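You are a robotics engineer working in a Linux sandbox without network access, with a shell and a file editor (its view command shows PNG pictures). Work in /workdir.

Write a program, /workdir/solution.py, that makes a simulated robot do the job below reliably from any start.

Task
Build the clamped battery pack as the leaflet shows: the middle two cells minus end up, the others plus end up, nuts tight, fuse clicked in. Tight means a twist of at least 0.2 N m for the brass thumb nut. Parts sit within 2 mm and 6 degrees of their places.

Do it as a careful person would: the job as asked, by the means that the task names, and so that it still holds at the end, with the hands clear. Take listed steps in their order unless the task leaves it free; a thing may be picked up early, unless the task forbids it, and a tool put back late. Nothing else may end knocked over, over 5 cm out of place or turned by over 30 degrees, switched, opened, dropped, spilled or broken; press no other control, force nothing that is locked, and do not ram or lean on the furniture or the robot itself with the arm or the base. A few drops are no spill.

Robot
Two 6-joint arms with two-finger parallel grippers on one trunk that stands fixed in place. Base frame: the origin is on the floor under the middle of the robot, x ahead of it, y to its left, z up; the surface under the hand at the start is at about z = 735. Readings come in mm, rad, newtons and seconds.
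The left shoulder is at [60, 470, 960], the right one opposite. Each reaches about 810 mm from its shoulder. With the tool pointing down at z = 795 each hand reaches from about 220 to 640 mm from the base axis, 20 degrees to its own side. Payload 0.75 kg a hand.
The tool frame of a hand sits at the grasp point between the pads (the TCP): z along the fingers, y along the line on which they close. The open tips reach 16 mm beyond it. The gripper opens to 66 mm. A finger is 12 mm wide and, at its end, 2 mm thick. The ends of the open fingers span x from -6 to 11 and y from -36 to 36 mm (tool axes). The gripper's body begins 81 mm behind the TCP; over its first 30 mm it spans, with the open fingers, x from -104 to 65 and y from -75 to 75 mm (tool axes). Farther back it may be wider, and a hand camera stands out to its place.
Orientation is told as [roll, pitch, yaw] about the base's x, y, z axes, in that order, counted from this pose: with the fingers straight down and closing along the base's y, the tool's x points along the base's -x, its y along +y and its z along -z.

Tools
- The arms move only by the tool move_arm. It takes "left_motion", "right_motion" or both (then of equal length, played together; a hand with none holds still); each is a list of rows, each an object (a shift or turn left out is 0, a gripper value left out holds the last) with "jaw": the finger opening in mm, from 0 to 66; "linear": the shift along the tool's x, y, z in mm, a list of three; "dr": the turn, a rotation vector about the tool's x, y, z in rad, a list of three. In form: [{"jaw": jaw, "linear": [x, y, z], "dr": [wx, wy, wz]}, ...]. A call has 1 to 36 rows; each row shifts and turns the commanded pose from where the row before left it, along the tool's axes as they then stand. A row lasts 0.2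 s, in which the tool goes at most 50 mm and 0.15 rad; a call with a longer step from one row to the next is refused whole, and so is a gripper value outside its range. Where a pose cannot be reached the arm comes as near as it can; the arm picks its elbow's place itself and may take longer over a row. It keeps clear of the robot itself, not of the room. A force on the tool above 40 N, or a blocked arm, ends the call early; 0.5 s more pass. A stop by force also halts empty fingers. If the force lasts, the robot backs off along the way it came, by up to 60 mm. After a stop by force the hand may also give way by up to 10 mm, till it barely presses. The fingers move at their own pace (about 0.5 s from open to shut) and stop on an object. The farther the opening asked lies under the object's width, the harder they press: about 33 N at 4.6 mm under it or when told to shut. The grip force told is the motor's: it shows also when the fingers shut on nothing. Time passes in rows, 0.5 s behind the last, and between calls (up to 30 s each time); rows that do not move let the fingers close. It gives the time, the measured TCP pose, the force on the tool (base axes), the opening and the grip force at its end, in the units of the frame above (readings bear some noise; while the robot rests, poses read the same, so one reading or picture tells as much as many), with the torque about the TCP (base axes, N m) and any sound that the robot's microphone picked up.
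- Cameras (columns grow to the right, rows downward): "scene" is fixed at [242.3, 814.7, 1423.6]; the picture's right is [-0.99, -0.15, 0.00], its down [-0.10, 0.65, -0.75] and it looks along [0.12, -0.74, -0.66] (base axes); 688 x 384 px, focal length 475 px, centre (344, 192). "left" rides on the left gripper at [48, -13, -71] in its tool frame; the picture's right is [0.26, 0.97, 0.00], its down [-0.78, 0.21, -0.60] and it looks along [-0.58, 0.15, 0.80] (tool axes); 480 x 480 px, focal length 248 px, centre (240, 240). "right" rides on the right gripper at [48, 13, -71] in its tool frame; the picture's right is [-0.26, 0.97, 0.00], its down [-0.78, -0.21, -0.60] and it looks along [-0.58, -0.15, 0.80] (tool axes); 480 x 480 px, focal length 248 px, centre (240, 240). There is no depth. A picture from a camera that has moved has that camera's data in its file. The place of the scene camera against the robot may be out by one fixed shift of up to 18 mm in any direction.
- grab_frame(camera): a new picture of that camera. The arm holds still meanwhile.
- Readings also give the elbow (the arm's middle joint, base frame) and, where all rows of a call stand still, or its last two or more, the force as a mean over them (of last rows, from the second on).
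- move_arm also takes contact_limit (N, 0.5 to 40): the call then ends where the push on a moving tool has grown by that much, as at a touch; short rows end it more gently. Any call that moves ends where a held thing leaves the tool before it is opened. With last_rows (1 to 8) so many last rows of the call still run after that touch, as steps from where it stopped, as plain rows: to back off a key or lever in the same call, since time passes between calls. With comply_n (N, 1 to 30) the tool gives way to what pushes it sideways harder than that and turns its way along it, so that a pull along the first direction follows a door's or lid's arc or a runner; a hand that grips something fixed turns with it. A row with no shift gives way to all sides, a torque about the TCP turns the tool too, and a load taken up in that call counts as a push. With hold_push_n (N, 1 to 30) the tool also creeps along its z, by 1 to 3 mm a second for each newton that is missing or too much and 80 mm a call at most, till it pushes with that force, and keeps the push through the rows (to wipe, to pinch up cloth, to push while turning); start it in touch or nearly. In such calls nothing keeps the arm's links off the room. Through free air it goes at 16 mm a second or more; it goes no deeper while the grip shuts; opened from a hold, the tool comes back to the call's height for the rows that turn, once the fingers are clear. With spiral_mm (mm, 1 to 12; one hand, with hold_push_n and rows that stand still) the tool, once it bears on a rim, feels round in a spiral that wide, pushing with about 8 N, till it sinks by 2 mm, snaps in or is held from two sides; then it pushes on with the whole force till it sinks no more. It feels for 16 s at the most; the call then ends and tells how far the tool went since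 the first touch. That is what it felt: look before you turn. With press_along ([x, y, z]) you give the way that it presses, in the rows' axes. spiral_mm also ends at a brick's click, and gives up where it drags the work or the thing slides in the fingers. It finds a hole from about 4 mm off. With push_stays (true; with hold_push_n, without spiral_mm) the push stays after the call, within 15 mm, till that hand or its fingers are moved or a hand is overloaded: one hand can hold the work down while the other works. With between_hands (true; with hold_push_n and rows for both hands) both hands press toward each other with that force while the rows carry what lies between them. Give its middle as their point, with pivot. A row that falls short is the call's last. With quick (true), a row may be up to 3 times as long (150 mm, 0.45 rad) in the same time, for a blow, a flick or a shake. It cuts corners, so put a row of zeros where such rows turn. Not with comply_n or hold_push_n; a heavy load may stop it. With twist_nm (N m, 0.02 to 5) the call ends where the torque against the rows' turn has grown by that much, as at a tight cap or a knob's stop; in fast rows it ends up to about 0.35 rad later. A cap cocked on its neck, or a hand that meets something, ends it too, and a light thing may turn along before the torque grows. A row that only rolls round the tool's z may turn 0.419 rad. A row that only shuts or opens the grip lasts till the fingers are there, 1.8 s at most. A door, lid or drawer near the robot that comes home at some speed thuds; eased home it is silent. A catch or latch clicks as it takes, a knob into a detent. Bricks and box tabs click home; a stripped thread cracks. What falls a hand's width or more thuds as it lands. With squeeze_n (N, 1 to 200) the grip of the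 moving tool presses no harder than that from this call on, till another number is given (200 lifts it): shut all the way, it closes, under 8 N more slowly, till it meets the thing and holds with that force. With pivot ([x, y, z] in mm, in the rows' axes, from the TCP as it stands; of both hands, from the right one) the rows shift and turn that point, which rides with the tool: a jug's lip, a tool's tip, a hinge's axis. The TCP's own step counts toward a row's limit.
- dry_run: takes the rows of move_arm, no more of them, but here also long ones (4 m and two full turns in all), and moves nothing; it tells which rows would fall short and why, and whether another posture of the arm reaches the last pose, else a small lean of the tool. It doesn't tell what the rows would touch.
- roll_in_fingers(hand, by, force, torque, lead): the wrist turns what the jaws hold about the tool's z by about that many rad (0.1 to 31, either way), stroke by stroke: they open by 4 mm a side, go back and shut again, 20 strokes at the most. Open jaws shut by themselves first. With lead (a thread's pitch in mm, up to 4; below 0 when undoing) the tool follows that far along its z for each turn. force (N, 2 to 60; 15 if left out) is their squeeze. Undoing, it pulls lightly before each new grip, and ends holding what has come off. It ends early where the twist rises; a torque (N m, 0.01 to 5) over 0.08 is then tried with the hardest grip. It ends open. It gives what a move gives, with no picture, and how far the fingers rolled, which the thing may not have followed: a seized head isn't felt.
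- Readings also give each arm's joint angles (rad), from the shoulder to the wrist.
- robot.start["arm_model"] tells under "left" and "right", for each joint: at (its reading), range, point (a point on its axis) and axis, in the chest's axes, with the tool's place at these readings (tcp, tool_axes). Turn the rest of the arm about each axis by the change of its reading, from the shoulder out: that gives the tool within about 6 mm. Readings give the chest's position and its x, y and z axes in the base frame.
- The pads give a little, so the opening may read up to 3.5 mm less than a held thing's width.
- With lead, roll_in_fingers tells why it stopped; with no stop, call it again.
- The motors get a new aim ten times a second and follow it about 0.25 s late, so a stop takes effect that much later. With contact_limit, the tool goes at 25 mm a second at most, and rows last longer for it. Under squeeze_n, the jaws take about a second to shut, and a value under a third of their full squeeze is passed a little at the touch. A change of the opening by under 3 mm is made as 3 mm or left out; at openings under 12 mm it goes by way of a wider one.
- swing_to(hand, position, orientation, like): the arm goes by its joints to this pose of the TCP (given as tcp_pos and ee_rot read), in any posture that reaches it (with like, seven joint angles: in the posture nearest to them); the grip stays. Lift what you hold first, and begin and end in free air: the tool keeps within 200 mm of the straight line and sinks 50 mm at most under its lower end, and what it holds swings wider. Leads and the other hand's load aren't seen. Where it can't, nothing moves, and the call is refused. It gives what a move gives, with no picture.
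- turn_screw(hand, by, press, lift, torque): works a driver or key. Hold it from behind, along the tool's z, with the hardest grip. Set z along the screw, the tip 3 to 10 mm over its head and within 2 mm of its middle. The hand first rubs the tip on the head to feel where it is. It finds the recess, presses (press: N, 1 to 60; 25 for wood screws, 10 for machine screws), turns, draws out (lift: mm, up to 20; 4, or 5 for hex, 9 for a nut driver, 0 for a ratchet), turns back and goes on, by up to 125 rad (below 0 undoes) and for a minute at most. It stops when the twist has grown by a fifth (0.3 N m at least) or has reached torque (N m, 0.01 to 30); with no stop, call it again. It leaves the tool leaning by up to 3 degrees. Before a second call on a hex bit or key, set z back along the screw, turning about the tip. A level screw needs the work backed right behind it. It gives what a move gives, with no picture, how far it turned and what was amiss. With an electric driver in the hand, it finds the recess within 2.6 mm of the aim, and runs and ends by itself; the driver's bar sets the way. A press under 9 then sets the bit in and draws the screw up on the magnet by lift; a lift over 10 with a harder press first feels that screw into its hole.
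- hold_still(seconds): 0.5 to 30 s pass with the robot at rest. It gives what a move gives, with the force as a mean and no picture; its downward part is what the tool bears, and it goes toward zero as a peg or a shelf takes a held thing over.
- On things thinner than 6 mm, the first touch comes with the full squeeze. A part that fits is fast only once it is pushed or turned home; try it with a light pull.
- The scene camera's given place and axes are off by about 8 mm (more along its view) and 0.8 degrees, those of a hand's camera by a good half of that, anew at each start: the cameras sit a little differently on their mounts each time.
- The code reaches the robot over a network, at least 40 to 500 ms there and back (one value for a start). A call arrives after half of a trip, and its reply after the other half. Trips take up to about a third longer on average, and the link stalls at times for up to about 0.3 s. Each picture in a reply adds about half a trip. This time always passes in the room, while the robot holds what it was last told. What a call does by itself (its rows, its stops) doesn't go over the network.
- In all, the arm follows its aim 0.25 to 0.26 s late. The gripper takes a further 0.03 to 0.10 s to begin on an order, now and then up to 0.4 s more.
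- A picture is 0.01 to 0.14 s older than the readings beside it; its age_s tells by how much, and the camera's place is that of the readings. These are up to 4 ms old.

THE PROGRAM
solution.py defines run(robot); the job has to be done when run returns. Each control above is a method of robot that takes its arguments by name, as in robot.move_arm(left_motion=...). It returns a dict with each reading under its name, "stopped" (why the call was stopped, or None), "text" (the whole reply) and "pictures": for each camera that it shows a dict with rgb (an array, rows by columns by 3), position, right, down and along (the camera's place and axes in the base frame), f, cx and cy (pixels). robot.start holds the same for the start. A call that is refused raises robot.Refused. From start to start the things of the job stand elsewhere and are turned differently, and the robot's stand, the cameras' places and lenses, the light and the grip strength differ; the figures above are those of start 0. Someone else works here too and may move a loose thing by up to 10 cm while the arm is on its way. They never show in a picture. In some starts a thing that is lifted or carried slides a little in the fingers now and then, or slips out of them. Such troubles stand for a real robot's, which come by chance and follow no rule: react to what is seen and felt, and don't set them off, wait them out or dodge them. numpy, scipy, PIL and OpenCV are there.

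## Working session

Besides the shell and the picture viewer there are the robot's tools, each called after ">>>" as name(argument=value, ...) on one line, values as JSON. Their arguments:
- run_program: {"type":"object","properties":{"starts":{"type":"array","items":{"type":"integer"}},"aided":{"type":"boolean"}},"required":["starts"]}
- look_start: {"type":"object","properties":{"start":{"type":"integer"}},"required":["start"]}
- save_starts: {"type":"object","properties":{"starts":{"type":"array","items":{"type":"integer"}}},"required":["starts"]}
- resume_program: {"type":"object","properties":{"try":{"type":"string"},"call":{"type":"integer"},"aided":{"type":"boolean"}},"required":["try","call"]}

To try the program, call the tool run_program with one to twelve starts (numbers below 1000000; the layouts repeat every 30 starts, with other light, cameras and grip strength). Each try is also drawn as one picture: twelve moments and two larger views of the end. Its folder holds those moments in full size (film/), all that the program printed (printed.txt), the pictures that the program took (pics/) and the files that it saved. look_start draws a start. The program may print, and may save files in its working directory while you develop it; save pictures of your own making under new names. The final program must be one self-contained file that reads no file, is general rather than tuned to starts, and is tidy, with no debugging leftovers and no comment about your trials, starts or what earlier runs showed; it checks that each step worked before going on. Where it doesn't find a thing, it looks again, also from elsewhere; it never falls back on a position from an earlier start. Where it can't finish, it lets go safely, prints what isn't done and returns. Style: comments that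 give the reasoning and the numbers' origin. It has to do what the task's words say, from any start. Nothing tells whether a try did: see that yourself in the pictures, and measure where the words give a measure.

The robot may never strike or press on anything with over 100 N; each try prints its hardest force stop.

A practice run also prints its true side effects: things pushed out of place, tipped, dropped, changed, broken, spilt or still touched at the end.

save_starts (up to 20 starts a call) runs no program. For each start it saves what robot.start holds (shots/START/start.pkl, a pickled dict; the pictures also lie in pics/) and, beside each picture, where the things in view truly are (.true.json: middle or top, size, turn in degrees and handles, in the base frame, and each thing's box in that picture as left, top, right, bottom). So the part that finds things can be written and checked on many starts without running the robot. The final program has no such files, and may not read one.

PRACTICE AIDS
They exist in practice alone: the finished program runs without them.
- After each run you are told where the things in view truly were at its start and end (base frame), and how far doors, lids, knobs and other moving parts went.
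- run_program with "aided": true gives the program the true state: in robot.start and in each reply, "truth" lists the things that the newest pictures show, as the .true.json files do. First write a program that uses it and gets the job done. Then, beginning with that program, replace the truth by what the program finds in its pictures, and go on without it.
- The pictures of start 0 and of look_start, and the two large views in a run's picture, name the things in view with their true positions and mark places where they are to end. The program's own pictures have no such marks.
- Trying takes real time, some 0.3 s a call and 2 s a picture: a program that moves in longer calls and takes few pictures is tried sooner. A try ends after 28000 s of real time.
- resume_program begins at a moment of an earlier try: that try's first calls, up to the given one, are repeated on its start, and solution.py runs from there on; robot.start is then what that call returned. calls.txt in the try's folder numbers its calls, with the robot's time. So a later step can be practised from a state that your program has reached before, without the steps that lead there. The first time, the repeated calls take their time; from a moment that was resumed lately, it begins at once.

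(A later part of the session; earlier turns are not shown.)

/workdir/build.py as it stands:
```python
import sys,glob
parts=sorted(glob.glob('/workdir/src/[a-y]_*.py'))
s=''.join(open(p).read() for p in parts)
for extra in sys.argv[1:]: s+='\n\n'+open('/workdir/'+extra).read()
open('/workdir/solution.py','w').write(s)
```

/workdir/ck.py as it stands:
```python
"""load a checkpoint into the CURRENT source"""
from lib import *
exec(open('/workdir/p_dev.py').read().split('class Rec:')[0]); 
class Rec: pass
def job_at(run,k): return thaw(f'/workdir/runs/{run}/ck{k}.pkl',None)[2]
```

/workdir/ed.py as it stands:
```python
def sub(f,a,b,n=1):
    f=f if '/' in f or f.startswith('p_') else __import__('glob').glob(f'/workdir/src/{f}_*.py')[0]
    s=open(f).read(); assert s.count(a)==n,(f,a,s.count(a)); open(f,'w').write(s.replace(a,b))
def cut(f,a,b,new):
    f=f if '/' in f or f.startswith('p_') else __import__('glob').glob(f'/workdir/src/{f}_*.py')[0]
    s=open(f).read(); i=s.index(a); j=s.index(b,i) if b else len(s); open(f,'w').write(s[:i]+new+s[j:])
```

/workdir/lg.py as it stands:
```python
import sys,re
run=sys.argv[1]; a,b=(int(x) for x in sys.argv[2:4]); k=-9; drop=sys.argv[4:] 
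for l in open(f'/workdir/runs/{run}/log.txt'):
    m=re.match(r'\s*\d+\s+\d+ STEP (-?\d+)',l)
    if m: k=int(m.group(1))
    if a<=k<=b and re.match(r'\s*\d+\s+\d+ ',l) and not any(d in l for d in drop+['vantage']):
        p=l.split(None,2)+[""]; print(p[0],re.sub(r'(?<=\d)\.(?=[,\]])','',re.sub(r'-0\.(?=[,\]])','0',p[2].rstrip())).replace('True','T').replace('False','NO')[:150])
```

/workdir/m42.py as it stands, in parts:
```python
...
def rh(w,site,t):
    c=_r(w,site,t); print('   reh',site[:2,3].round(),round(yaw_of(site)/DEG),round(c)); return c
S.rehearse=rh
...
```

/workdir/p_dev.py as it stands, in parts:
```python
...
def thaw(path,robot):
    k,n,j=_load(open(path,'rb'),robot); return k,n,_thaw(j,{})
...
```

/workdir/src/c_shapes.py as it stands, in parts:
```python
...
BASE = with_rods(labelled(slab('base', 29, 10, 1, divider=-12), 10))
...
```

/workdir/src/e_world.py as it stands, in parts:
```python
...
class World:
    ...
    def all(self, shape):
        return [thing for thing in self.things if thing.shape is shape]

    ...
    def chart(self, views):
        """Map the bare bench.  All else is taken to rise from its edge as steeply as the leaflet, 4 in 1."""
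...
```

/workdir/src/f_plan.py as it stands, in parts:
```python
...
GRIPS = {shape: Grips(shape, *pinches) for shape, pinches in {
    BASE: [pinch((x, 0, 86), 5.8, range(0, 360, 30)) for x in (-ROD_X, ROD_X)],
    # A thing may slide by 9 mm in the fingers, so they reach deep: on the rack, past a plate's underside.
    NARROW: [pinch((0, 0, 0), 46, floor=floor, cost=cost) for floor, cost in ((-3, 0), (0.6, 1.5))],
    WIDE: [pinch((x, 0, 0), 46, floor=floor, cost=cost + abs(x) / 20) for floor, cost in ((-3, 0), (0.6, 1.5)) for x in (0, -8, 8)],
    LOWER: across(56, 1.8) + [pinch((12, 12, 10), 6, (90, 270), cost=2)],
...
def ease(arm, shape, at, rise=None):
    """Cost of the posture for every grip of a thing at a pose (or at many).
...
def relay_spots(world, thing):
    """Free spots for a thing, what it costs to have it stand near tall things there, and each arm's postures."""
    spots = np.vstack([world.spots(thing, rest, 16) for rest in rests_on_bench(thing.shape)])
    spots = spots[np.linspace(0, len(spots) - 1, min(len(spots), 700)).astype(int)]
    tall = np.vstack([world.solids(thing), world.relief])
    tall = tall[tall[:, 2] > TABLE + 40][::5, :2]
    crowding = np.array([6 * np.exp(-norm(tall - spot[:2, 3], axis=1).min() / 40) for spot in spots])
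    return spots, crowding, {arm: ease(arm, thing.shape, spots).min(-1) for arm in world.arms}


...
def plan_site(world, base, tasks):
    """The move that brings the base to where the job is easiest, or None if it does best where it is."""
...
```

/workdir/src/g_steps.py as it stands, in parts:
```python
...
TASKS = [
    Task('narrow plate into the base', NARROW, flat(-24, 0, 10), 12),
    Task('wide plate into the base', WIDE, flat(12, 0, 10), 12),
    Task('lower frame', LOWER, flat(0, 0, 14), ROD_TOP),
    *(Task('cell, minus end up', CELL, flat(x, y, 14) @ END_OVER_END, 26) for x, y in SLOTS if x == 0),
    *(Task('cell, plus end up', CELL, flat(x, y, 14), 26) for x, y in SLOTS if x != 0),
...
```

```bash
cd /workdir; pkill -f m42.py; export OMP_NUM_THREADS=1 OPENBLAS_NUM_THREADS=1; sed -i "s/round(c)); return c/round(c),'%.0fs'%time.process_time(),flush=True); return c/" m42.py; cat > m44.py <<'E'
from ck import *
import glob,lib,resource
S=lib
_p=S.plan_task
def pt(w,site,t):
    t0=time.time(); o=_p(w,site,t); print('     ',site[:2,3].round(),t.words,round(o[1].cost,1),o[2],'%.1fs'%(time.time()-t0),resource.getrusage(0).ru_maxrss//1000,flush=True); return o
S.plan_task=pt
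st=int(sys.argv[1])
ck=sorted(glob.glob(f'runs/*_start{st}/ck-1.pkl')); ck=[c for c in ck if c[5:8]>='033']
job=thaw(ck[-1],None)[2]; W=job.world; A=job.arms
class VV:
    def bare(s): return W.bare
W.chart([VV()]); t0=time.time(); base=W.all(BASE)[0]; m=plan_site(W,base,TASKS)
E
timeout 100 python3 m44.py 19
```

```text
      [457. -16.] narrow plate into the base 4.3 True 0.0s 393
      [457. -16.] wide plate into the base 6.7 True 0.2s 393
      [457. -16.] lower frame 2.9 True 0.4s 393
      [457. -16.] cell, minus end up 1.3 True 0.2s 393
      [457. -16.] cell, minus end up 3.0 True 0.2s 393
      [457. -16.] cell, plus end up 3.0 True 0.6s 393
      [457. -16.] cell, plus end up 8.3 True 2.0s 393
      [457. -16.] cell, plus end up 1.9 True 0.1s 393
      [457. -16.] cell, plus end up 6.7 True 0.6s 393
      [457. -16.] sleeve 1.5 True 0.2s 393
      [457. -16.] sleeve 1.4 True 0.3s 393
      [457. -16.] upper frame 3.6 True 0.1s 393
      [457. -16.] wide plate into the upper frame 3.1 True 0.0s 393
      [457. -16.] narrow plate into the upper frame 5.9 True 0.0s 393
      [457. -16.] terminal plate 5.9 True 0.1s 393
      [457. -16.] nut 11.6 False 1.5s 393
      [457. -16.] nut inf False 1.5s 393
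      [457. -16.] fuse 23.3 False 1.6s 393
      [457. 104.] narrow plate into the base 1.4 True 0.0s 393
      [457. 104.] wide plate into the base 2.8 True 0.1s 393
      [457. 104.] lower frame 2.2 True 0.2s 393
      [457. 104.] cell, minus end up 4.5 True 0.1s 393
      [457. 104.] cell, minus end up 9.1 False 5.5s 843
      [457. 104.] cell, plus end up 3.6 True 0.6s 843
      [457. 104.] cell, plus end up 12.8 True 7.1s 843
      [457. 104.] cell, plus end up 9.2 False 5.1s 843
      [457. 104.] cell, plus end up 14.1 False 5.2s 843
      [457. 104.] sleeve 1.3 True 0.2s 843
      [457. 104.] sleeve 4.3 True 0.1s 843
      [457. 104.] upper frame 1.1 True 0.1s 843
      [457. 104.] wide plate into the upper frame 0.8 True 0.0s 843
      [457. 104.] narrow plate into the upper frame 7.1 True 0.2s 843
      [457. 104.] terminal plate 11.0 True 1.3s 843
      [457. 104.] nut 10.0 False 0.7s 843
      [457. 104.] nut 9.3 False 0.7s 843
      [457. 104.] fuse 24.4 False 1.3s 843
      [469.  92.] narrow plate into the base 1.4 True 0.0s 843
      [469.  92.] wide plate into the base 2.7 True 0.1s 843
      [469.  92.] lower frame 2.3 True 0.2s 843
      [469.  92.] cell, minus end up 5.7 True 0.2s 843
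      [469.  92.] cell, minus end up 9.3 False 5.4s 844
      [469.  92.] cell, plus end up 5.5 True 0.5s 844
      [469.  92.] cell, plus end up 13.7 True 6.2s 844
      [469.  92.] cell, plus end up 4.3 True 0.1s 844
      [469.  92.] cell, plus end up 13.4 True 4.9s 844
      [469.  92.] sleeve 1.3 True 0.1s 844
      [469.  92.] sleeve 2.8 True 0.1s 844
      [469.  92.] upper frame 1.2 True 0.1s 844
      [469.  92.] wide plate into the upper frame 0.8 True 0.0s 844
      [469.  92.] narrow plate into the upper frame 0.8 True 0.0s 844
      [469.  92.] terminal plate 16.1 True 1.8s 844
      [469.  92.] nut 10.2 False 0.8s 844
      [469.  92.] nut 9.2 False 0.5s 844
      [469.  92.] fuse inf False 1.1s 844
      [457. 104.] narrow plate into the base 1.3 True 0.0s 844
      [457. 104.] wide plate into the base 3.0 True 0.1s 844
      [457. 104.] lower frame 2.3 True 0.1s 844
      [457. 104.] cell, minus end up 4.1 True 0.1s 844
      [457. 104.] cell, minus end up 7.6 True 0.2s 844
      [457. 104.] cell, plus end up 3.4 True 0.4s 844
      [457. 104.] cell, plus end up 12.4 True 5.8s 844
      [457. 104.] cell, plus end up 9.3 False 5.2s 844
      [457. 104.] cell, plus end up 14.1 False 4.6s 844
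      [457. 104.] sleeve 1.4 True 0.2s 844
      [457. 104.] sleeve 10.0 False 2.4s 844
      [457. 104.] upper frame 1.1 True 0.1s 844
      [457. 104.] wide plate into the upper frame 1.0 True 0.0s 844
      [457. 104.] narrow plate into the upper frame 9.9 True 0.2s 844
      [457. 104.] terminal plate inf False 0.9s 844
      [457. 104.] nut 10.1 False 0.4s 844
      [457. 104.] nut 11.1 False 0.4s 844
```

```bash
cd /workdir; export OMP_NUM_THREADS=1 OPENBLAS_NUM_THREADS=1; cat > e6.py <<'E'
from ed import *
sub('f',"""    spots = spots[np.linspace(0, len(spots) - 1, min(len(spots), 700)).astype(int)]
""","""    most = 300000 // GRIPS[thing.shape].hands[..., 0, 0].size       # for the sake of time
    spots = spots[np.linspace(0, len(spots) - 1, min(len(spots), most, 700)).astype(int)]
""")
sub('f',"""    return spots, crowding, {arm: ease(arm, thing.shape, spots).min(-1) for arm in world.arms}
""","""    return spots, crowding, {arm: np.vstack([ease(arm, thing.shape, some).min(-1) for some in np.array_split(spots, 10)])
                             for arm in world.arms}
""")
E
python3 e6.py; python3 -c "
from lib import *
for s,g in GRIPS.items(): print(s.name,g.hands.shape[:2],300000//g.hands[...,0,0].size)
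"; timeout 400 python3 m42.py 19; cat p_dev.py; cat an.py
```

```text
base (312, 1) 961
narrow plate (26, 2) 5769
wide plate (78, 2) 1923
lower frame (91, 2) 1648
upper frame (156, 1) 1923
terminal plate (182, 1) 1648
cell (76, 16) 246
sleeve (19, 32) 493
nut (13, 16) 1442
fuse (129, 2) 1162
   reh [457. -16.] -90 194 24s
   reh [457. 104.] 23 129 39s
   reh [469.  92.] -135 201 51s
   reh [457. 104.] -23 225 65s
   reh [457. 104.] 68 120 77s
   reh [433. 104.] -135 188 87s
   reh [445.  92.] 180 147 96s
19 base [ 480. -108.] -> [457. 104.] 68 r128.6 96s  nL0/1 wL0/3 lL10/2 cR34/6 c~R0/9 cL0/1 cL26/4 cL41/12 c^L47/10 cR41/14 sL0/1 sL26/3 uL0/1 wL0/1 nL0/1 tL34/7 n~R26/10 nL0/1 n~R18/9 nL0/1 f~R18/25 fL43/10 106s
import pickle,copyreg,traceback,os,time,json,sys
_SH={s.name:s for s in list(COUNTS)+[RODS,WELL,STAND]}
class _P(pickle.Pickler):
    def persistent_id(s,o):
        if isinstance(o,Shape) and o.name in _SH: return o.name
        if isinstance(o,Rec): return 'robot'
        if isinstance(o,Task): return 'task%d'%TASKS.index(o)
def _load(f,robot):
    class U(pickle.Unpickler):
        def persistent_load(s,p): return robot if p=='robot' else TASKS[int(p[4:])] if p.startswith('task') else _SH[p]
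        def find_class(s,m,n): return globals()[n] if n in('Job','Arm','World','Thing','Fit','Move') else super().find_class(m,n)
    return U(f).load()
class _P2(_P):
    def reducer_override(s,o):
        if type(o).__name__ in('Job','Arm','World','Thing','Fit','Move'): return (copyreg._reconstructor,(dict,dict,{'__cls':type(o).__name__}),None,None,iter(o.__dict__.items()))
        return NotImplemented
def _thaw(o,seen):
    if id(o) in seen: return seen[id(o)]
    if isinstance(o,dict) and '__cls' in o:
        x=seen[id(o)]=object.__new__(globals()[o['__cls']]); x.__dict__.update({k:_thaw(v,seen) for k,v in o.items() if k!='__cls'}); return x
    if isinstance(o,dict): return {k:_thaw(v,seen) for k,v in o.items()}
    if isinstance(o,list):
        x=seen[id(o)]=[]; x+=[_thaw(v,seen) for v in o]; return x
    return o
def thaw(path,robot):
    k,n,j=_load(open(path,'rb'),robot); return k,n,_thaw(j,{})
class Rec:
    Refused=Exception
    def __init__(s,robot): s.r=robot; s.start=robot.start; s.n=0; s.f=open('rec.pkl','wb'); s.Refused=robot.Refused; s.dump('start',{},robot.start); s.t=0
    def dump(s,name,kw,rep):
        rep=dict(rep); rep['pictures']={c:{k:v for k,v in p.items() if k!='rgb'} for c,p in (rep.get('pictures') or {}).items()}; pickle.dump((s.n,name,kw,rep),s.f); s.f.flush()
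    def __getattr__(s,name):
        def call(**kw):
            s.n+=1; rep=getattr(s.r,name)(**kw); s.dump(name,kw,rep); s.t=rep.get('t',s.t)
            if rep.get('heard'): LOG('NOTE heard',name,rep['heard'])
            if rep.get('stopped') or 'out of reach' in rep['text'] or 'would meet' in rep['text']: LOG('!!',name,rep.get('stopped'),'' if rep.get('stopped') else rep['text'][:160].replace('\n',' '))
            return rep
        return call
R=None; LOGF=None
def LOG(*a,loud=False):
    t=' '.join(np.array2string(np.asarray(x,float),precision=1,suppress_small=True,separator=',').replace(' ','') if isinstance(x,(np.ndarray,tuple)) else ('%.2f'%x if isinstance(x,float) else str(x)) for x in a)
    LOGF.write(f'{R.n:4d} {R.t:6.0f} {t}\n'); LOGF.flush()
    if loud: print(R.n,t)
def six(T): v=unstep(T); return np.r_[v[:3],v[3:]/DEG]
def wrapm(cls,name,before=None,after=None):
    f=getattr(cls,name)
    def g(s,*a,**k):
        c=before(s,*a,**k) if before else None
        r=f(s,*a,**k)
        if after: after(s,c,r,*a,**k)
        return r
    setattr(cls,name,g)
FITS=[]; TQ=[]
def _fit(v,c,r,shape,guess,prior,blockers=(),*a,**k): v.__dict__.setdefault('drawn',[]).append((shape,r,blockers)); FITS[:]=FITS[-3:]+[(shape.name,r)]
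def fs(k=-1): n,f=FITS[k]; return f'{n[:4]}:'+('%.2f/%.2f'%(f.share,f.shown) if f else 'None')
def instrument():
    wrapm(View,'fit',after=_fit)
    wrapm(Arm,'land',lambda s,*a,**k:R.n,lambda s,c,r,hand,*a,**k:LOG('  land',r,R.n-c,(s.hand-hand)[:3,3],'F',s.force))
    wrapm(Arm,'line',None,lambda s,c,r,hand,pace=10,**k:pace<5 and LOG('  line z%.1f'%(hand[2,3]-TABLE),(s.hand-hand)[:3,3],'F',s.force))
    wrapm(Arm,'grip',None,lambda s,c,r,j,**k:LOG('  grip',float(j),s.jaw))
    wrapm(Job,'recover',lambda s,t:LOG(' RECOVER',str(t)[:90],loud=True))
    wrapm(Job,'find_pack',lambda s:s.pack,lambda s,c,r:LOG(' FINDPACK',six(inv(c)@s.pack)))
    wrapm(World,'forget',lambda s,t:LOG(' FORGET',t.shape.name,t.middle))
    wrapm(Job,'check_held',lambda s,v,*a:v.arm.held.grip,lambda s,c,r,v,*a:LOG('  held',r,fs(),six(v.arm.held.grip@inv(c))))
    wrapm(Job,'sight_pack',lambda s,*a,**k:s.pack,lambda s,c,r,*a,**k:LOG('  pack',r,fs(-2),fs(),six(inv(c)@s.pack)))
    wrapm(Job,'offset',None,lambda s,c,r,v,task,thing,span:LOG('  offset',thing.shape.name,fs(),None if r is None else s.miss(thing,s.pack@thing.seat@r),None if r is None else six(r)[3:]))
    wrapm(Job,'inspect',None,lambda s,c,r,v,task,*a:task in s.done or LOG(' NOT SEATED',task.words,loud=True))
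    wrapm(Job,'pick',lambda s,t,m:(LOG(' pick',t.shape.name,t.middle,m.arm.side,'cost',float(m.cost),'w',float(m.width),'lean %.0f'%(angle_between((t.pose@m.grip)[:3,2],-Z)/DEG),'to',m.end[:3,3]),t.pose)[1],lambda s,c,r,t,m:LOG('  picked',r,fs(),(t.pose-c)[:3,3]))
    wrapm(Job,'aim',None,lambda s,c,r,arm,*a:LOG('  miss',s.miss(arm.held),six(inv(s.pack@arm.held.seat)@arm.held.pose)[3:]))
    wrapm(Job,'sink',None,lambda s,c,r,*a:LOG('  sink',r))
    wrapm(Job,'search',lambda s,sh,*a:LOG(' SEARCH',sh.name,loud=True))
    wrapm(Job,'set_down',lambda s,t,m:LOG(' set_down',m.end[:3,3],'%.0f'%(yaw_of(m.end)/DEG)))
    wrapm(Arm,'twist',lambda s,*a:(TQ.clear(),s.hand)[1],lambda s,c,r,*a:LOG('  twist %.2f'%r[0],' '.join('%d'%(100*t[0]) for t in TQ[1:-1]),'F',TQ[-2][1].round(),(TQ[-2][2]-c)[:3,3]))
    wrapm(Arm,'play',None,lambda s,*a,**k:TQ.append((s.torque[2],s.force,s.hand)))
    wrapm(Arm,'push',None,lambda s,c,r,rest,f,*a:s.held and s.held.shape is FUSE and LOG('  push',float(f[2]),JOB.miss(s.held,s.hand@s.held.grip),'F',s.force,s.heard[-20:]))
    wrapm(Job,'turn',None,lambda s,c,r,n,a,*b:LOG(' turn',n.seat[:3,3],s.pack[:2,3],'%.0f'%(yaw_of(s.pack)/DEG)))
    wrapm(Job,'vantage',None,lambda s,c,r,v,h:LOG('  vantage',rot(-Z*yaw_of(h))@(r-h)[:3,3]))
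def save(job,k):
    with open(f'ck{k}.pkl','wb') as f: _P2(f).dump((k,R.n,job))
def dostep(job,k):
    if k==17: job.tight=job.tighten(); LOG('TIGHT',job.tight,loud=not job.tight)
    else: job.survey() if k==-2 else job.place_base() if k==-1 else job.withdraw() if k==19 else job.do(TASKS[:min(k,17)+1])
def run(robot):
    global R,LOGF,JOB
    R=Rec(robot); LOGF=open('log.txt','w'); instrument(); cfg=json.load(open('/workdir/dev.json')); t0=time.process_time()
    try:
        k0=-2
        if robot.start['t']>1:
            k0,R.n,job=thaw(cfg['resume'],R)
            for a in job.arms: a.read(robot.start)
        else: job=Job(R)
        JOB=job
        for k in range(k0,cfg.get('upto',20)):
            if k>-2: save(job,k)
            LOG('STEP',k,TASKS[k].words if 0<=k<17 else '')
            dostep(job,k)
        save(job,k+1)
    except Exception as e:
        LOG('FAIL',k,repr(e),loud=True); LOGF.write(traceback.format_exc()); LOGF.flush()
"""anomalies in runs: an.py 018"""
import sys,re,glob,numpy as np
for d in sorted(glob.glob(f'/workdir/runs/{sys.argv[1]}_start'+(sys.argv[2] if len(sys.argv)>2 else '*'))):
    print('==',d[-11:]); k=-2; out=[]; sinks={}
    for l in open(d+'/log.txt'):
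        m=re.match(r'\s*(\d+)\s+\d+ +(\S+)(.*)',l)
        if not m: continue
        n,w,r=m.groups(); v=re.search(r'\[([^\]]*)\]',r); v=np.array([float(x) for x in v.group(1).split(',')]) if v and re.fullmatch(r'[-\d.,e+]+',v.group(1)) else None
        r=re.sub(r'(?<=\d)\.(?=[,\]])','',r).replace('True','T').replace('False','NO')
        if w=='STEP': k=int(r.split()[0])
        elif w=='held' and ('NO' in r or abs(v[2])>1.5 or abs(v[0])>2.2 or abs(v[4])>3): out.append(f'{k}:{n} held{r}')
        elif w=='sink' and 'NO' in r: sinks[k]=sinks.get(k,0)+1
        elif w=='picked' and ('NO' in r or np.abs(v).max()>4.5): out.append(f'{k}:{n} picked{r}')
        elif w=='pack' and v is not None and (np.abs(v[:3]).max()>2.5 or abs(v[5])>1.5): out.append(f'{k}:{n} pack{r}')
        elif w=='offset' and (v is None or np.abs(v).max()>2.2 or 'plate' in r and 'term' not in r and np.abs(v).max()>.7): out.append(f'{k}:{n} offset{r}')
        elif w=='set_down': out.append(f'{k}:{n} relay')
        elif w in('NOT','RECOVER','FAIL','FORGET','SEARCH','!!','NOTE'): out.append(f'{k}:{n} {w}{r[:70]}')
    print('; '.join(out)); print('  sinkNO',sinks)
```

```bash
cd /workdir; echo '{}' > dev.json; python3 build.py p_dev.py
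```

```text
(no output)
```

>>> run_program(starts=[20,21,22,23,24,25], aided=true)

```text
start 20: the program ran to its end; ended at 2239 s after 1068 calls; force stops 0; side effects: pk base on the floor; pk narrow1 on the floor; pk wide1 on the floor; pk wide2 on the floor; pk narrow2 on the floor; pk lower on the floor; picture: runs/034_start20/film.png
truly, at the start (base frame, mm): pack base middle [381.0, 89.0, 786.0], turned 153.0 degrees; narrow copper plate middle [374.0, 371.0, 749.0], turned -104.0 degrees; wide copper plate middle [362.0, 323.0, 749.0], turned -104.0 degrees; wide copper plate middle [346.0, 256.0, 749.0], turned -104.0 degrees; narrow copper plate middle [333.0, 204.0, 749.0], turned -104.0 degrees; lower cell frame middle [476.0, 285.0, 741.0], turned -82.0 degrees; pack cell middle [335.0, -57.0, 771.0], turned -74.0 degrees; pack cell middle [387.0, -86.0, 771.0], turned -74.0 degrees; pack cell middle [358.0, -137.0, 771.0], turned -74.0 degrees; pack cell middle [376.0, -45.0, 771.0], turned -74.0 degrees; pack cell middle [347.0, -97.0, 771.0], turned -74.0 degrees; pack cell middle [399.0, -126.0, 771.0], turned -74.0 degrees; spacer sleeve middle [543.0, 4.0, 758.0], turned 124.0 degrees; spacer sleeve middle [500.0, -101.0, 758.0], turned -101.0 degrees; upper cell frame middle [606.0, 278.0, 740.0], turned -84.0 degrees; terminal plate middle [580.0, 105.0, 744.0], turned -89.0 degrees
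truly, at the end (base frame, mm): yellow fuse middle [657.0, -140.0, 739.0], turned -86.0 degrees; fuse stand middle [555.0, -205.0, 742.0], turned -90.0 degrees; copper penlight middle [585.0, -340.0, 745.0], turned -87.0 degrees; lens spray middle [415.0, 490.0, 779.0], turned -90.0 degrees; swab tube middle [415.0, 425.0, 773.0], turned -90.0 degrees; colour filter middle [347.0, 460.0, 751.0], turned -90.0 degrees; grease pot middle [347.0, 530.0, 753.0], turned -90.0 degrees; dust blower middle [415.0, 560.0, 779.0], turned -90.0 degrees; cell block middle [367.0, -91.0, 746.0], turned -74.0 degrees; colour filter middle [347.0, 600.0, 751.0], turned -90.0 degrees; blue shipping box left back ear middle [577.0, -440.0, 736.0], turned to 0.0 degrees (shut 90.0, open 0.0); blue shipping box left side middle [491.0, -439.0, 736.0], turned to 0.0 degrees (shut 90.0, open 0.0); dusting brush middle [415.0, 630.0, 771.0], turned -90.0 degrees; blue shipping box left front ear middle [404.0, -439.0, 736.0], turned to -0.0 degrees (shut 90.0, open 0.0); plate rest middle [353.0, 284.0, 741.0], turned -14.0 degrees; blue shipping box left lid wing middle [660.0, -450.0, 736.0], turned to 0.0 degrees (shut 90.0, open 0.0)
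truly, parts that move: blue shipping box left back ear turns from 90 (shut) to 0 (open) degrees: 0 at the start, 0 to 0 on the way, 0 at the end; blue shipping box left side turns from 90 (shut) to 0 (open) degrees: 0 at the start, 0 to 0 on the way, 0 at the end; blue shipping box left front ear turns from 90 (shut) to 0 (open) degrees: -0 at the start, -0 to -0 on the way, -0 at the end; blue shipping box left lid wing turns from 90 (shut) to 0 (open) degrees: 0 at the start, 0 to 0 on the way, 0 at the end
62  SEARCH cell
Trouble: the pack is not where it was.
Trouble: the pack is not where it was.
1068 FAIL 17 Trouble('the pack is nowhere to be seen')
calls 1068 cpu 244 ['536344'] 4080364

start 21: the program ran to its end; ended at 2460 s after 1389 calls; force stops 0; side effects: none; picture: runs/034_start21/film.png
truly, at the start (base frame, mm): pack base middle [508.0, 1.0, 786.0], turned 8.0 degrees; narrow copper plate middle [283.0, 277.0, 749.0], turned -84.0 degrees; wide copper plate middle [288.0, 227.0, 749.0], turned -84.0 degrees; wide copper plate middle [295.0, 160.0, 749.0], turned -84.0 degrees; narrow copper plate middle [301.0, 106.0, 749.0], turned -84.0 degrees; lower cell frame middle [410.0, 142.0, 741.0], turned -78.0 degrees; pack cell middle [337.0, -74.0, 771.0], turned -110.0 degrees; pack cell middle [363.0, -127.0, 771.0], turned -110.0 degrees; pack cell middle [309.0, -153.0, 771.0], turned -110.0 degrees; pack cell middle [377.0, -88.0, 771.0], turned -110.0 degrees; pack cell middle [323.0, -113.0, 771.0], turned -110.0 degrees; pack cell middle [348.0, -167.0, 771.0], turned -110.0 degrees; spacer sleeve middle [542.0, -139.0, 758.0], turned 96.0 degrees; spacer sleeve middle [486.0, -96.0, 758.0], turned 143.0 degrees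; upper cell frame middle [504.0, 209.0, 740.0], turned -97.0 degrees; terminal plate middle [604.0, 218.0, 744.0], turned -90.0 degrees
truly, at the end (base frame, mm): pack base middle [314.0, 13.0, 786.0], turned -17.0 degrees; lower cell frame middle [314.0, 13.0, 755.0], turned -17.0 degrees; pack cell middle [288.0, 9.0, 781.0], turned 163.0 degrees; pack cell middle [333.0, -5.0, 781.0], turned -126.0 degrees; pack cell middle [311.0, 2.0, 781.0], turned -128.0 degrees; spacer sleeve middle [361.0, -2.0, 784.0], turned 36.0 degrees; spacer sleeve middle [266.0, 27.0, 784.0], turned -105.0 degrees; upper cell frame middle [314.0, 14.0, 811.0], turned -17.0 degrees; terminal plate middle [314.0, 14.0, 827.0], turned -17.0 degrees; brass thumb nut middle [362.0, -2.0, 832.0], turned -4.0 degrees; brass thumb nut middle [266.0, 28.0, 833.0], turned 89.0 degrees; yellow fuse middle [314.0, 14.0, 843.0], turned -17.0 degrees; lens spray middle [365.0, 440.0, 779.0], turned -90.0 degrees; dust blower middle [365.0, 510.0, 779.0], turned -90.0 degrees; swab tube middle [365.0, 375.0, 773.0], turned -90.0 degrees; grease pot middle [297.0, 480.0, 753.0], turned -90.0 degrees
86  RECOVER the left arm stopped in row 4 (left hand): the held thing left the tool; the commanded pos
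Trouble: the left arm stopped in row 4 (left hand): the held thing left the tool; the commanded pose is now the measured one.
92  SEARCH narrow plate
237  RECOVER the wide plate cannot be held still over its seat
Trouble: the wide plate cannot be held still over its seat.
Trouble: the left arm was stopped on its way.
Trouble: the left arm stopped in row 6 (left hand): the held thing left the tool; the commanded pose is now the measured one.
249  SEARCH wide plate
642  RECOVER the left arm stopped in row 12 (left hand): the held thing left the tool; the commanded po
Trouble: the left arm stopped in row 12 (left hand): the held thing left the tool; the commanded pose is now the measured one.
648  SEARCH terminal plate
1330 TIGHT False
calls 1389 cpu 221 ['488704'] 4080364

start 22: the program ran to its end; ended at 2483 s after 1242 calls; force stops 0; side effects: none; picture: runs/034_start22/film.png
truly, at the start (base frame, mm): pack base middle [372.0, 19.0, 786.0], turned -41.0 degrees; narrow copper plate middle [310.0, 319.0, 749.0], turned -97.0 degrees; wide copper plate middle [304.0, 270.0, 749.0], turned -97.0 degrees; wide copper plate middle [296.0, 202.0, 749.0], turned -97.0 degrees; narrow copper plate middle [290.0, 149.0, 749.0], turned -97.0 degrees; lower cell frame middle [403.0, 170.0, 741.0], turned -108.0 degrees; pack cell middle [319.0, -123.0, 771.0], turned -60.0 degrees; pack cell middle [376.0, -139.0, 771.0], turned -60.0 degrees; pack cell middle [360.0, -196.0, 771.0], turned -60.0 degrees; pack cell middle [355.0, -102.0, 771.0], turned -60.0 degrees; pack cell middle [340.0, -159.0, 771.0], turned -60.0 degrees; pack cell middle [397.0, -175.0, 771.0], turned -60.0 degrees; spacer sleeve middle [262.0, -184.0, 758.0], turned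 142.0 degrees; spacer sleeve middle [274.0, 17.0, 758.0], turned 11.0 degrees; upper cell frame middle [560.0, 225.0, 740.0], turned -116.0 degrees; terminal plate middle [523.0, -31.0, 744.0], turned -6.0 degrees
truly, at the end (base frame, mm): pack base middle [330.0, -44.0, 786.0], turned -156.0 degrees; lower cell frame middle [330.0, -44.0, 755.0], turned -156.0 degrees; pack cell middle [313.0, -65.0, 781.0], turned -127.0 degrees; spacer sleeve middle [284.0, -64.0, 784.0], turned -45.0 degrees; upper cell frame middle [330.0, -45.0, 811.0], turned -156.0 degrees; terminal plate middle [330.0, -44.0, 827.0], turned -156.0 degrees; brass thumb nut middle [284.0, -64.0, 832.0], turned 40.0 degrees; brass thumb nut middle [375.0, -24.0, 833.0], turned -18.0 degrees; yellow fuse middle [671.0, -199.0, 739.0], turned -11.0 degrees; fuse stand middle [505.0, -205.0, 742.0], turned -90.0 degrees; lens spray middle [365.0, 490.0, 779.0], turned -90.0 degrees; swab tube middle [365.0, 425.0, 773.0], turned -90.0 degrees; colour filter middle [297.0, 460.0, 751.0], turned -90.0 degrees; dust blower middle [365.0, 560.0, 779.0], turned -90.0 degrees; grease pot middle [297.0, 530.0, 753.0], turned -90.0 degrees; blue shipping box left lid wing middle [610.0, -450.0, 736.0], turned to 0.0 degrees (shut 90.0, open 0.0)
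truly, parts that move: blue shipping box left lid wing turns from 90 (shut) to 0 (open) degrees: 0 at the start, 0 to 0 on the way, 0 at the end
573  RECOVER the right arm stopped in row 4 (right hand): the held thing left the tool; the commanded p
Trouble: the right arm stopped in row 4 (right hand): the held thing left the tool; the commanded pose is now the measured one.
581  SEARCH nut
1221 TIGHT False
1242 FAIL 18 Trouble('no hand can take the fuse')
calls 1242 cpu 243 ['498536'] 4080364

start 23: the program ran to its end; ended at 2698 s after 1373 calls; force stops 0; side effects: none; picture: runs/034_start23/film.png
truly, at the start (base frame, mm): pack base middle [529.0, 87.0, 786.0], turned 163.0 degrees; narrow copper plate middle [305.0, 404.0, 749.0], turned -81.0 degrees; wide copper plate middle [313.0, 354.0, 749.0], turned -81.0 degrees; wide copper plate middle [323.0, 287.0, 749.0], turned -81.0 degrees; narrow copper plate middle [332.0, 234.0, 749.0], turned -81.0 degrees; lower cell frame middle [336.0, 122.0, 741.0], turned -147.0 degrees; pack cell middle [314.0, -41.0, 771.0], turned -73.0 degrees; pack cell middle [366.0, -69.0, 771.0], turned -73.0 degrees; pack cell middle [338.0, -121.0, 771.0], turned -73.0 degrees; pack cell middle [354.0, -29.0, 771.0], turned -73.0 degrees; pack cell middle [326.0, -81.0, 771.0], turned -73.0 degrees; pack cell middle [379.0, -109.0, 771.0], turned -73.0 degrees; spacer sleeve middle [440.0, -28.0, 758.0], turned -3.0 degrees; spacer sleeve middle [541.0, -57.0, 758.0], turned 157.0 degrees; upper cell frame middle [475.0, 290.0, 740.0], turned -82.0 degrees; terminal plate middle [598.0, 229.0, 744.0], turned 99.0 degrees
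truly, at the end (base frame, mm): pack base middle [376.0, 47.0, 786.0], turned -11.0 degrees; lower cell frame middle [375.0, 48.0, 755.0], turned -11.0 degrees; pack cell middle [350.0, 41.0, 781.0], turned -24.0 degrees; pack cell middle [396.0, 31.0, 781.0], turned -16.0 degrees; pack cell middle [373.0, 36.0, 781.0], turned -38.0 degrees; spacer sleeve middle [327.0, 57.0, 784.0], turned 49.0 degrees; spacer sleeve middle [424.0, 37.0, 784.0], turned 56.0 degrees; upper cell frame middle [375.0, 48.0, 811.0], turned -11.0 degrees; terminal plate middle [376.0, 48.0, 827.0], turned -11.0 degrees; brass thumb nut middle [425.0, 38.0, 832.0], turned -132.0 degrees; brass thumb nut middle [327.0, 57.0, 833.0], turned 140.0 degrees; yellow fuse middle [376.0, 48.0, 843.0], turned 168.0 degrees; swab tube middle [365.0, 475.0, 773.0], turned -90.0 degrees; lens spray middle [365.0, 540.0, 779.0], turned -90.0 degrees; colour filter middle [297.0, 510.0, 751.0], turned -90.0 degrees; blue shipping box inner wall middle [301.0, -505.0, 736.0], turned to -0.0 degrees (shut 90.0, open 0.0)
truly, parts that move: blue shipping box inner wall turns from 90 (shut) to 0 (open) degrees: -0 at the start, -0 to -0 on the way, -0 at the end
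62  SEARCH cell
565  NOT SEATED wide plate into the upper frame
1327 TIGHT False
calls 1373 cpu 262 ['489764'] 4080364

start 24: the program ran to its end; ended at 1234 s after 655 calls; force stops 0; side effects: none; picture: runs/034_start24/film.png
truly, at the start (base frame, mm): pack base middle [459.0, 80.0, 786.0], turned -79.0 degrees; narrow copper plate middle [313.0, 296.0, 749.0], turned -78.0 degrees; wide copper plate middle [324.0, 247.0, 749.0], turned -78.0 degrees; wide copper plate middle [338.0, 180.0, 749.0], turned -78.0 degrees; narrow copper plate middle [349.0, 128.0, 749.0], turned -78.0 degrees; lower cell frame middle [430.0, 327.0, 741.0], turned -86.0 degrees; pack cell middle [349.0, -61.0, 771.0], turned -98.0 degrees; pack cell middle [385.0, -108.0, 771.0], turned -98.0 degrees; pack cell middle [337.0, -144.0, 771.0], turned -98.0 degrees; pack cell middle [391.0, -67.0, 771.0], turned -98.0 degrees; pack cell middle [343.0, -102.0, 771.0], turned -98.0 degrees; pack cell middle [379.0, -150.0, 771.0], turned -98.0 degrees; spacer sleeve middle [279.0, -21.0, 758.0], turned -69.0 degrees; spacer sleeve middle [371.0, 8.0, 758.0], turned -68.0 degrees; upper cell frame middle [642.0, 226.0, 740.0], turned -111.0 degrees; terminal plate middle [630.0, 84.0, 744.0], turned -145.0 degrees
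truly, at the end (base frame, mm): pack base middle [426.0, 44.0, 786.0], turned -90.0 degrees; lower cell frame middle [427.0, 43.0, 755.0], turned 90.0 degrees; pack cell middle [414.0, 67.0, 781.0], turned -125.0 degrees; pack cell middle [415.0, 19.0, 781.0], turned -76.0 degrees; pack cell middle [415.0, 43.0, 781.0], turned -120.0 degrees; spacer sleeve middle [426.0, 93.0, 784.0], turned 82.0 degrees; upper cell frame middle [427.0, 43.0, 811.0], turned -90.0 degrees; terminal plate middle [427.0, 43.0, 827.0], turned -90.0 degrees; brass thumb nut middle [426.0, 94.0, 839.0], turned 102.0 degrees; brass thumb nut middle [652.0, 4.0, 742.0], turned -24.0 degrees; yellow fuse middle [642.0, -140.0, 756.0], turned -109.0 degrees; fuse stand middle [642.0, -140.0, 742.0], turned -109.0 degrees; blue shipping box wall top middle [328.0, -505.0, 736.0], turned to -0.0 degrees (shut 90.0, open 0.0); blue shipping box inner wall middle [301.0, -505.0, 736.0], turned to -0.0 degrees (shut 90.0, open 0.0); blue shipping box front wall middle [356.0, -505.0, 736.0], turned to -0.0 degrees (shut 90.0, open 0.0); blue shipping box left front ear middle [354.0, -389.0, 736.0], turned to -0.0 degrees (shut 90.0, open 0.0)
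truly, parts that move: blue shipping box wall top turns from 90 (shut) to 0 (open) degrees: -0 at the start, -0 to -0 on the way, -0 at the end; blue shipping box inner wall turns from 90 (shut) to 0 (open) degrees: -0 at the start, -0 to -0 on the way, -0 at the end; blue shipping box front wall turns from 90 (shut) to 0 (open) degrees: -0 at the start, -0 to -0 on the way, -0 at the end; blue shipping box left front ear turns from 90 (shut) to 0 (open) degrees: -0 at the start, -0 to -0 on the way, -0 at the end
62  SEARCH cell
647  SEARCH nut
655 FAIL 16 Trouble('no hand can take the nut')
calls 655 cpu 233 ['521068'] 4080364

start 25: the program ran to its end; ended at 974 s after 462 calls; force stops 0; side effects: none; picture: runs/034_start25/film.png
truly, at the start (base frame, mm): pack base middle [396.0, 45.0, 786.0], turned 179.0 degrees; narrow copper plate middle [325.0, 327.0, 749.0], turned -100.0 degrees; wide copper plate middle [316.0, 277.0, 749.0], turned -100.0 degrees; wide copper plate middle [304.0, 210.0, 749.0], turned -100.0 degrees; narrow copper plate middle [294.0, 157.0, 749.0], turned -100.0 degrees; lower cell frame middle [411.0, 322.0, 741.0], turned -98.0 degrees; pack cell middle [377.0, -53.0, 771.0], turned -99.0 degrees; pack cell middle [411.0, -101.0, 771.0], turned -99.0 degrees; pack cell middle [363.0, -136.0, 771.0], turned -99.0 degrees; pack cell middle [418.0, -60.0, 771.0], turned -99.0 degrees; pack cell middle [370.0, -94.0, 771.0], turned -99.0 degrees; pack cell middle [405.0, -143.0, 771.0], turned -99.0 degrees; spacer sleeve middle [498.0, -165.0, 758.0], turned 145.0 degrees; spacer sleeve middle [309.0, -53.0, 758.0], turned 128.0 degrees; upper cell frame middle [604.0, 235.0, 740.0], turned -91.0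 degrees; terminal plate middle [515.0, 127.0, 744.0], turned 89.0 degrees
truly, at the end (base frame, mm): pack base middle [340.0, 21.0, 786.0], turned -158.0 degrees; narrow copper plate middle [325.0, 326.0, 749.0], turned -100.0 degrees; wide copper plate middle [316.0, 277.0, 749.0], turned -100.0 degrees; lower cell frame middle [341.0, 21.0, 755.0], turned 22.0 degrees; pack cell middle [359.0, 41.0, 781.0], turned 6.0 degrees; pack cell middle [315.0, 23.0, 781.0], turned -102.0 degrees; pack cell middle [345.0, 9.0, 781.0], turned 123.0 degrees; pack cell middle [337.0, 32.0, 781.0], turned -145.0 degrees; pack cell middle [323.0, 1.0, 781.0], turned 9.0 degrees; pack cell middle [367.0, 18.0, 781.0], turned -117.0 degrees; spacer sleeve middle [293.0, 2.0, 784.0], turned -114.0 degrees; upper cell frame middle [576.0, 197.0, 744.0], turned -99.0 degrees; terminal plate middle [515.0, 127.0, 745.0], turned 89.0 degrees; brass thumb nut middle [599.0, 41.0, 742.0], turned -124.0 degrees; cell block middle [392.0, -98.0, 746.0], turned -99.0 degrees; swab tube middle [365.0, 475.0, 773.0], turned -90.0 degrees
391  RECOVER the left arm stopped in row 11 (left hand): the held thing left the tool; the commanded po
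Trouble: the left arm stopped in row 11 (left hand): the held thing left the tool; the commanded pose is now the measured one.
399  SEARCH upper frame
462 FAIL 11 Trouble('a upper frame is nowhere to be seen')
calls 462 cpu 194 ['489120'] 4080364
```

```bash
cd /workdir; python3 an.py 034; cat tw.sh
```

```text
== 034_start20
-2:62 SEARCH cell; -1:89 relay; 5:269 held T cell:0.92/0.68 [1,-0,-1.8,0,0.6,-0]; 5:270 picked T cell:0.92/0.68 [1,5.5,3.2]; 7:321 held T cell:0.89/0.95 [1.6,-0.2,-3.2,-0.1,-1.7,0]; 8:354 offset cell cell:0.81/0.75 [-0.4,1.5,3.2] [-0.3,-0.4,-0]; 13:511 offset wide plate wide:1.00/0.76 [0.5,0.5,1.3] [-0.5,-1.1,0.1]; 13:511 offset narrow plate narr:1.00/0.86 [-0.4,-0.5,2.2] [1,-4.1,0.2]; 14:515 FORGET terminal plate [578.2,108.3,744.5]; 14:515 picked NO term:0.98/0.70 [0,0,0]; 15:551 relay; 16:590 relay; 17:943 pack T term:0.89/0.60 term:0.94/0.71 [0.5,2.5,-0.5,-0,-0,-1.7]; 17:998 NOTE heard move_arm thud, thud, thud; 17:999 NOTE heard swing_to thud; 17:1068 FAIL 17 Trouble('the pack is nowhere to be seen')
  sinkNO {}
== 034_start21
-1:71 relay; 0:86 !! move_arm stopped in row 4 (left hand): the held thing left the tool; ; 0:86 RECOVER the left arm stopped in row 4 (left hand): the held thing left the to; 0:86 FORGET narrow plate [282.8,276.8,779.5]; 0:92 SEARCH narrow plate; 1:149 held T wide:0.71/0.65 [-1.1,-0,-5.1,-0.1,-19.4,0]; 1:165 held NO wide:0.59/0.92 [0,0,-0,0,0,0]; 1:237 RECOVER the wide plate cannot be held still over its seat; 1:238 relay; 1:241 !! move_arm None t: 434.9 left_tcp_pos: [291.6, 336.2, 778.9] left_ee_ro; 1:241 relay; 1:243 !! move_arm stopped in row 6 (left hand): the held thing left the tool; ; 1:243 FORGET wide plate [288.9,343.6,778.4]; 1:249 SEARCH wide plate; 8:458 held T cell:0.85/0.69 [0.9,0.2,-2.8,0.4,-1.7,-0.1];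 8:464 pack T cell:0.89/0.92 lowe:0.86/0.54 [2.9,2.5,3.6,0.1,-0.1,0.3]; 8:467 pack T lowe:0.89/0.41 lowe:0.89/0.41 [-2.5,-3.1,-3,0,0,-0.2]; 10:509 held T slee:0.75/0.86 [-2.3,-0.2,-0.2,-0.1,-0.2,-0]; 11:546 held T uppe:0.96/0.90 [0,-0,4.9,-0.1,-0,-0.1]; 11:546 pack T lowe:0.95/0.24 rods:None [-1,-1.7,-0.3,-0,0,-1.6]; 13:631 offset wide plate wide:1.00/0.75 [-0.2,0.4,-0.8] [0.4,0.3,0.2]; 14:642 !! move_arm stopped in row 12 (left hand): the held thing left the tool;; 14:642 RECOVER the left arm stopped in row 12 (left hand): the held thing left the t; 14:642 FORGET terminal plate [570,189.2,808.9]; 14:648 SEARCH terminal plate; 15:687 relay; 16:723 relay; 16:743 held NO nut:0.60/0.99 [0,-0,-0,-0,-0,-0]; 17:1070 pack T term:0.70/0.85 term:0.71/0.80 [-1,-0,-0.3,-0.1,0.1,-1.7]; 17:1148 pack T term:0.91/0.82 term:0.84/0.79 [-2,0.5,-0.5,0.1,-0,-2.6]; 17:1217 pack T term:0.92/0.84 term:0.70/0.86 [-0.5,-1,-0,0,0,-1.8]; 17:1241 pack T term:0.93/0.60 term:0.94/0.83 [-1.8,-1.9,-0.2,0,0.1,-2.8]; 17:1266 pack T term:0.93/0.59 term:0.95/0.85 [-1.6,-3.3,-0.1,-0.1,0.1,-4]; 17:1322 pack T term:0.95/0.61 term:0.95/0.82 [-1.5,-3.6,-0.1,-0.2,0.2,-3]; 18:1380 NOTE heard move_arm snap
  sinkNO {16: 1}
== 034_start22
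-1:70 relay; 14:553 held T term:0.91/0.81 [1.1,-0.1,4.5,0.5,-1.1,-0.1]; 15:573 !! move_arm stopped in row 4 (right hand): the held thing left the tool;; 15:573 RECOVER the right arm stopped in row 4 (right hand): the held thing left the ; 15:573 FORGET nut [499.4,-146.7,773.5]; 15:581 SEARCH nut; 15:600 held NO nut:0.60/0.99 [-0,0,0,-0,-0,-0]; 15:603 held NO nut:0.57/0.99 [-0,0,0,-0,-0,-0]; 16:616 relay; 17:998 pack T term:0.93/0.60 term:0.99/0.44 [0.7,4.5,0.3,-0.1,0.1,-3.7]; 17:1047 pack T term:0.74/0.62 term:0.96/0.55 [0.9,-0.9,0.1,-0,0,1.7]; 18:1232 picked NO fuse:0.80/0.95 [4.3,0.7,0.2]; 18:1242 picked NO fuse:0.34/0.82 [1.4,6,-2.3]; 18:1242 FAIL 18 Trouble('no hand can take the fuse')
  sinkNO {9: 1}
== 034_start23
-2:62 SEARCH cell; -1:91 relay; 8:346 held T cell:0.92/0.66 [0.3,-0,-1.6,0,-0.1,-0]; 13:565 offset wide plate wide:0.98/0.76 [-0.2,-0.8,1.9] [4.5,-0.8,-0.5]; 13:565 NOT SEATED wide plate into the upper frame; 13:612 offset narrow plate narr:0.96/0.53 [-0.8,0.7,0.8] [-2.6,-1.5,0.3]; 15:646 relay; 15:659 FORGET nut [276.9,117.8,742]; 15:659 picked NO nut:0.98/0.85 [0,0,0]; 15:668 held NO nut:0.58/0.89 [0,0,0,-0,0,-0]; 16:690 relay; 17:1117 pack T term:0.88/0.83 term:0.88/0.82 [-1.2,0.1,-0.7,-0.1,0.1,-1.6]; 17:1316 pack T term:0.85/0.81 term:0.80/0.81 [-1.3,-1.7,-0.8,-0,0.1,-1.9]; 18:1364 NOTE heard move_arm snap
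  sinkNO {10: 3, 16: 2}
== 034_start24
-2:62 SEARCH cell; -1:98 relay; 1:210 offset wide plate wide:0.99/0.76 [0.3,0.4,0.8] [-2.5,1.2,0.1]; 7:347 held T cell:0.93/0.95 [0.8,0.3,-1.8,0.1,-0.6,0]; 8:372 held T cell:0.93/0.93 [2,0.5,-3.7,0.3,-1.9,-0]; 11:455 relay; 12:538 offset wide plate wide:0.64/0.54 [-0.3,-0.2,2.9] [1.8,-1.1,-0.2]; 13:582 offset wide plate wide:0.94/0.54 [-0.6,-0.5,2.7] [1,0.6,0]; 15:613 relay; 16:647 FORGET nut [621,-48.9,742]; 16:647 picked NO nut:0.21/0.99 [0,0,0]; 16:647 SEARCH nut; 16:655 FAIL 16 Trouble('no hand can take the nut')
  sinkNO {4: 1}
== 034_start25
-1:71 relay; 0:90 held T narr:0.89/1.00 [-0,0.1,0.7,0.1,4,-0.4]; 0:97 held T narr:0.94/0.86 [0.2,-0.1,-0.4,0.1,-3.3,-0.2]; 5:235 held T cell:0.70/0.59 [0.5,-0.2,-2.9,-0.1,-2,-0]; 7:280 held T cell:0.87/0.70 [1.7,0.1,-2.4,-0.1,-0.2,-0]; 8:309 held T cell:0.92/0.95 [0.7,0.2,-1.7,0.1,-0.4,-0]; 11:391 !! move_arm stopped in row 11 (left hand): the held thing left the tool;; 11:391 RECOVER the left arm stopped in row 11 (left hand): the held thing left the t; 11:391 FORGET upper frame [539.2,170.3,822.5]; 11:399 SEARCH upper frame; 11:462 FAIL 11 Trouble('a upper frame is nowhere to be seen')
  sinkNO {}
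python3 lg.py $1 17 17 land grip ' pack ' | awk '/ twist /{p=$0; next} / turn /{print p,$3,$4,$5; p=""; next} {print}' | sed 's/twist //' | cut -c1-130
```

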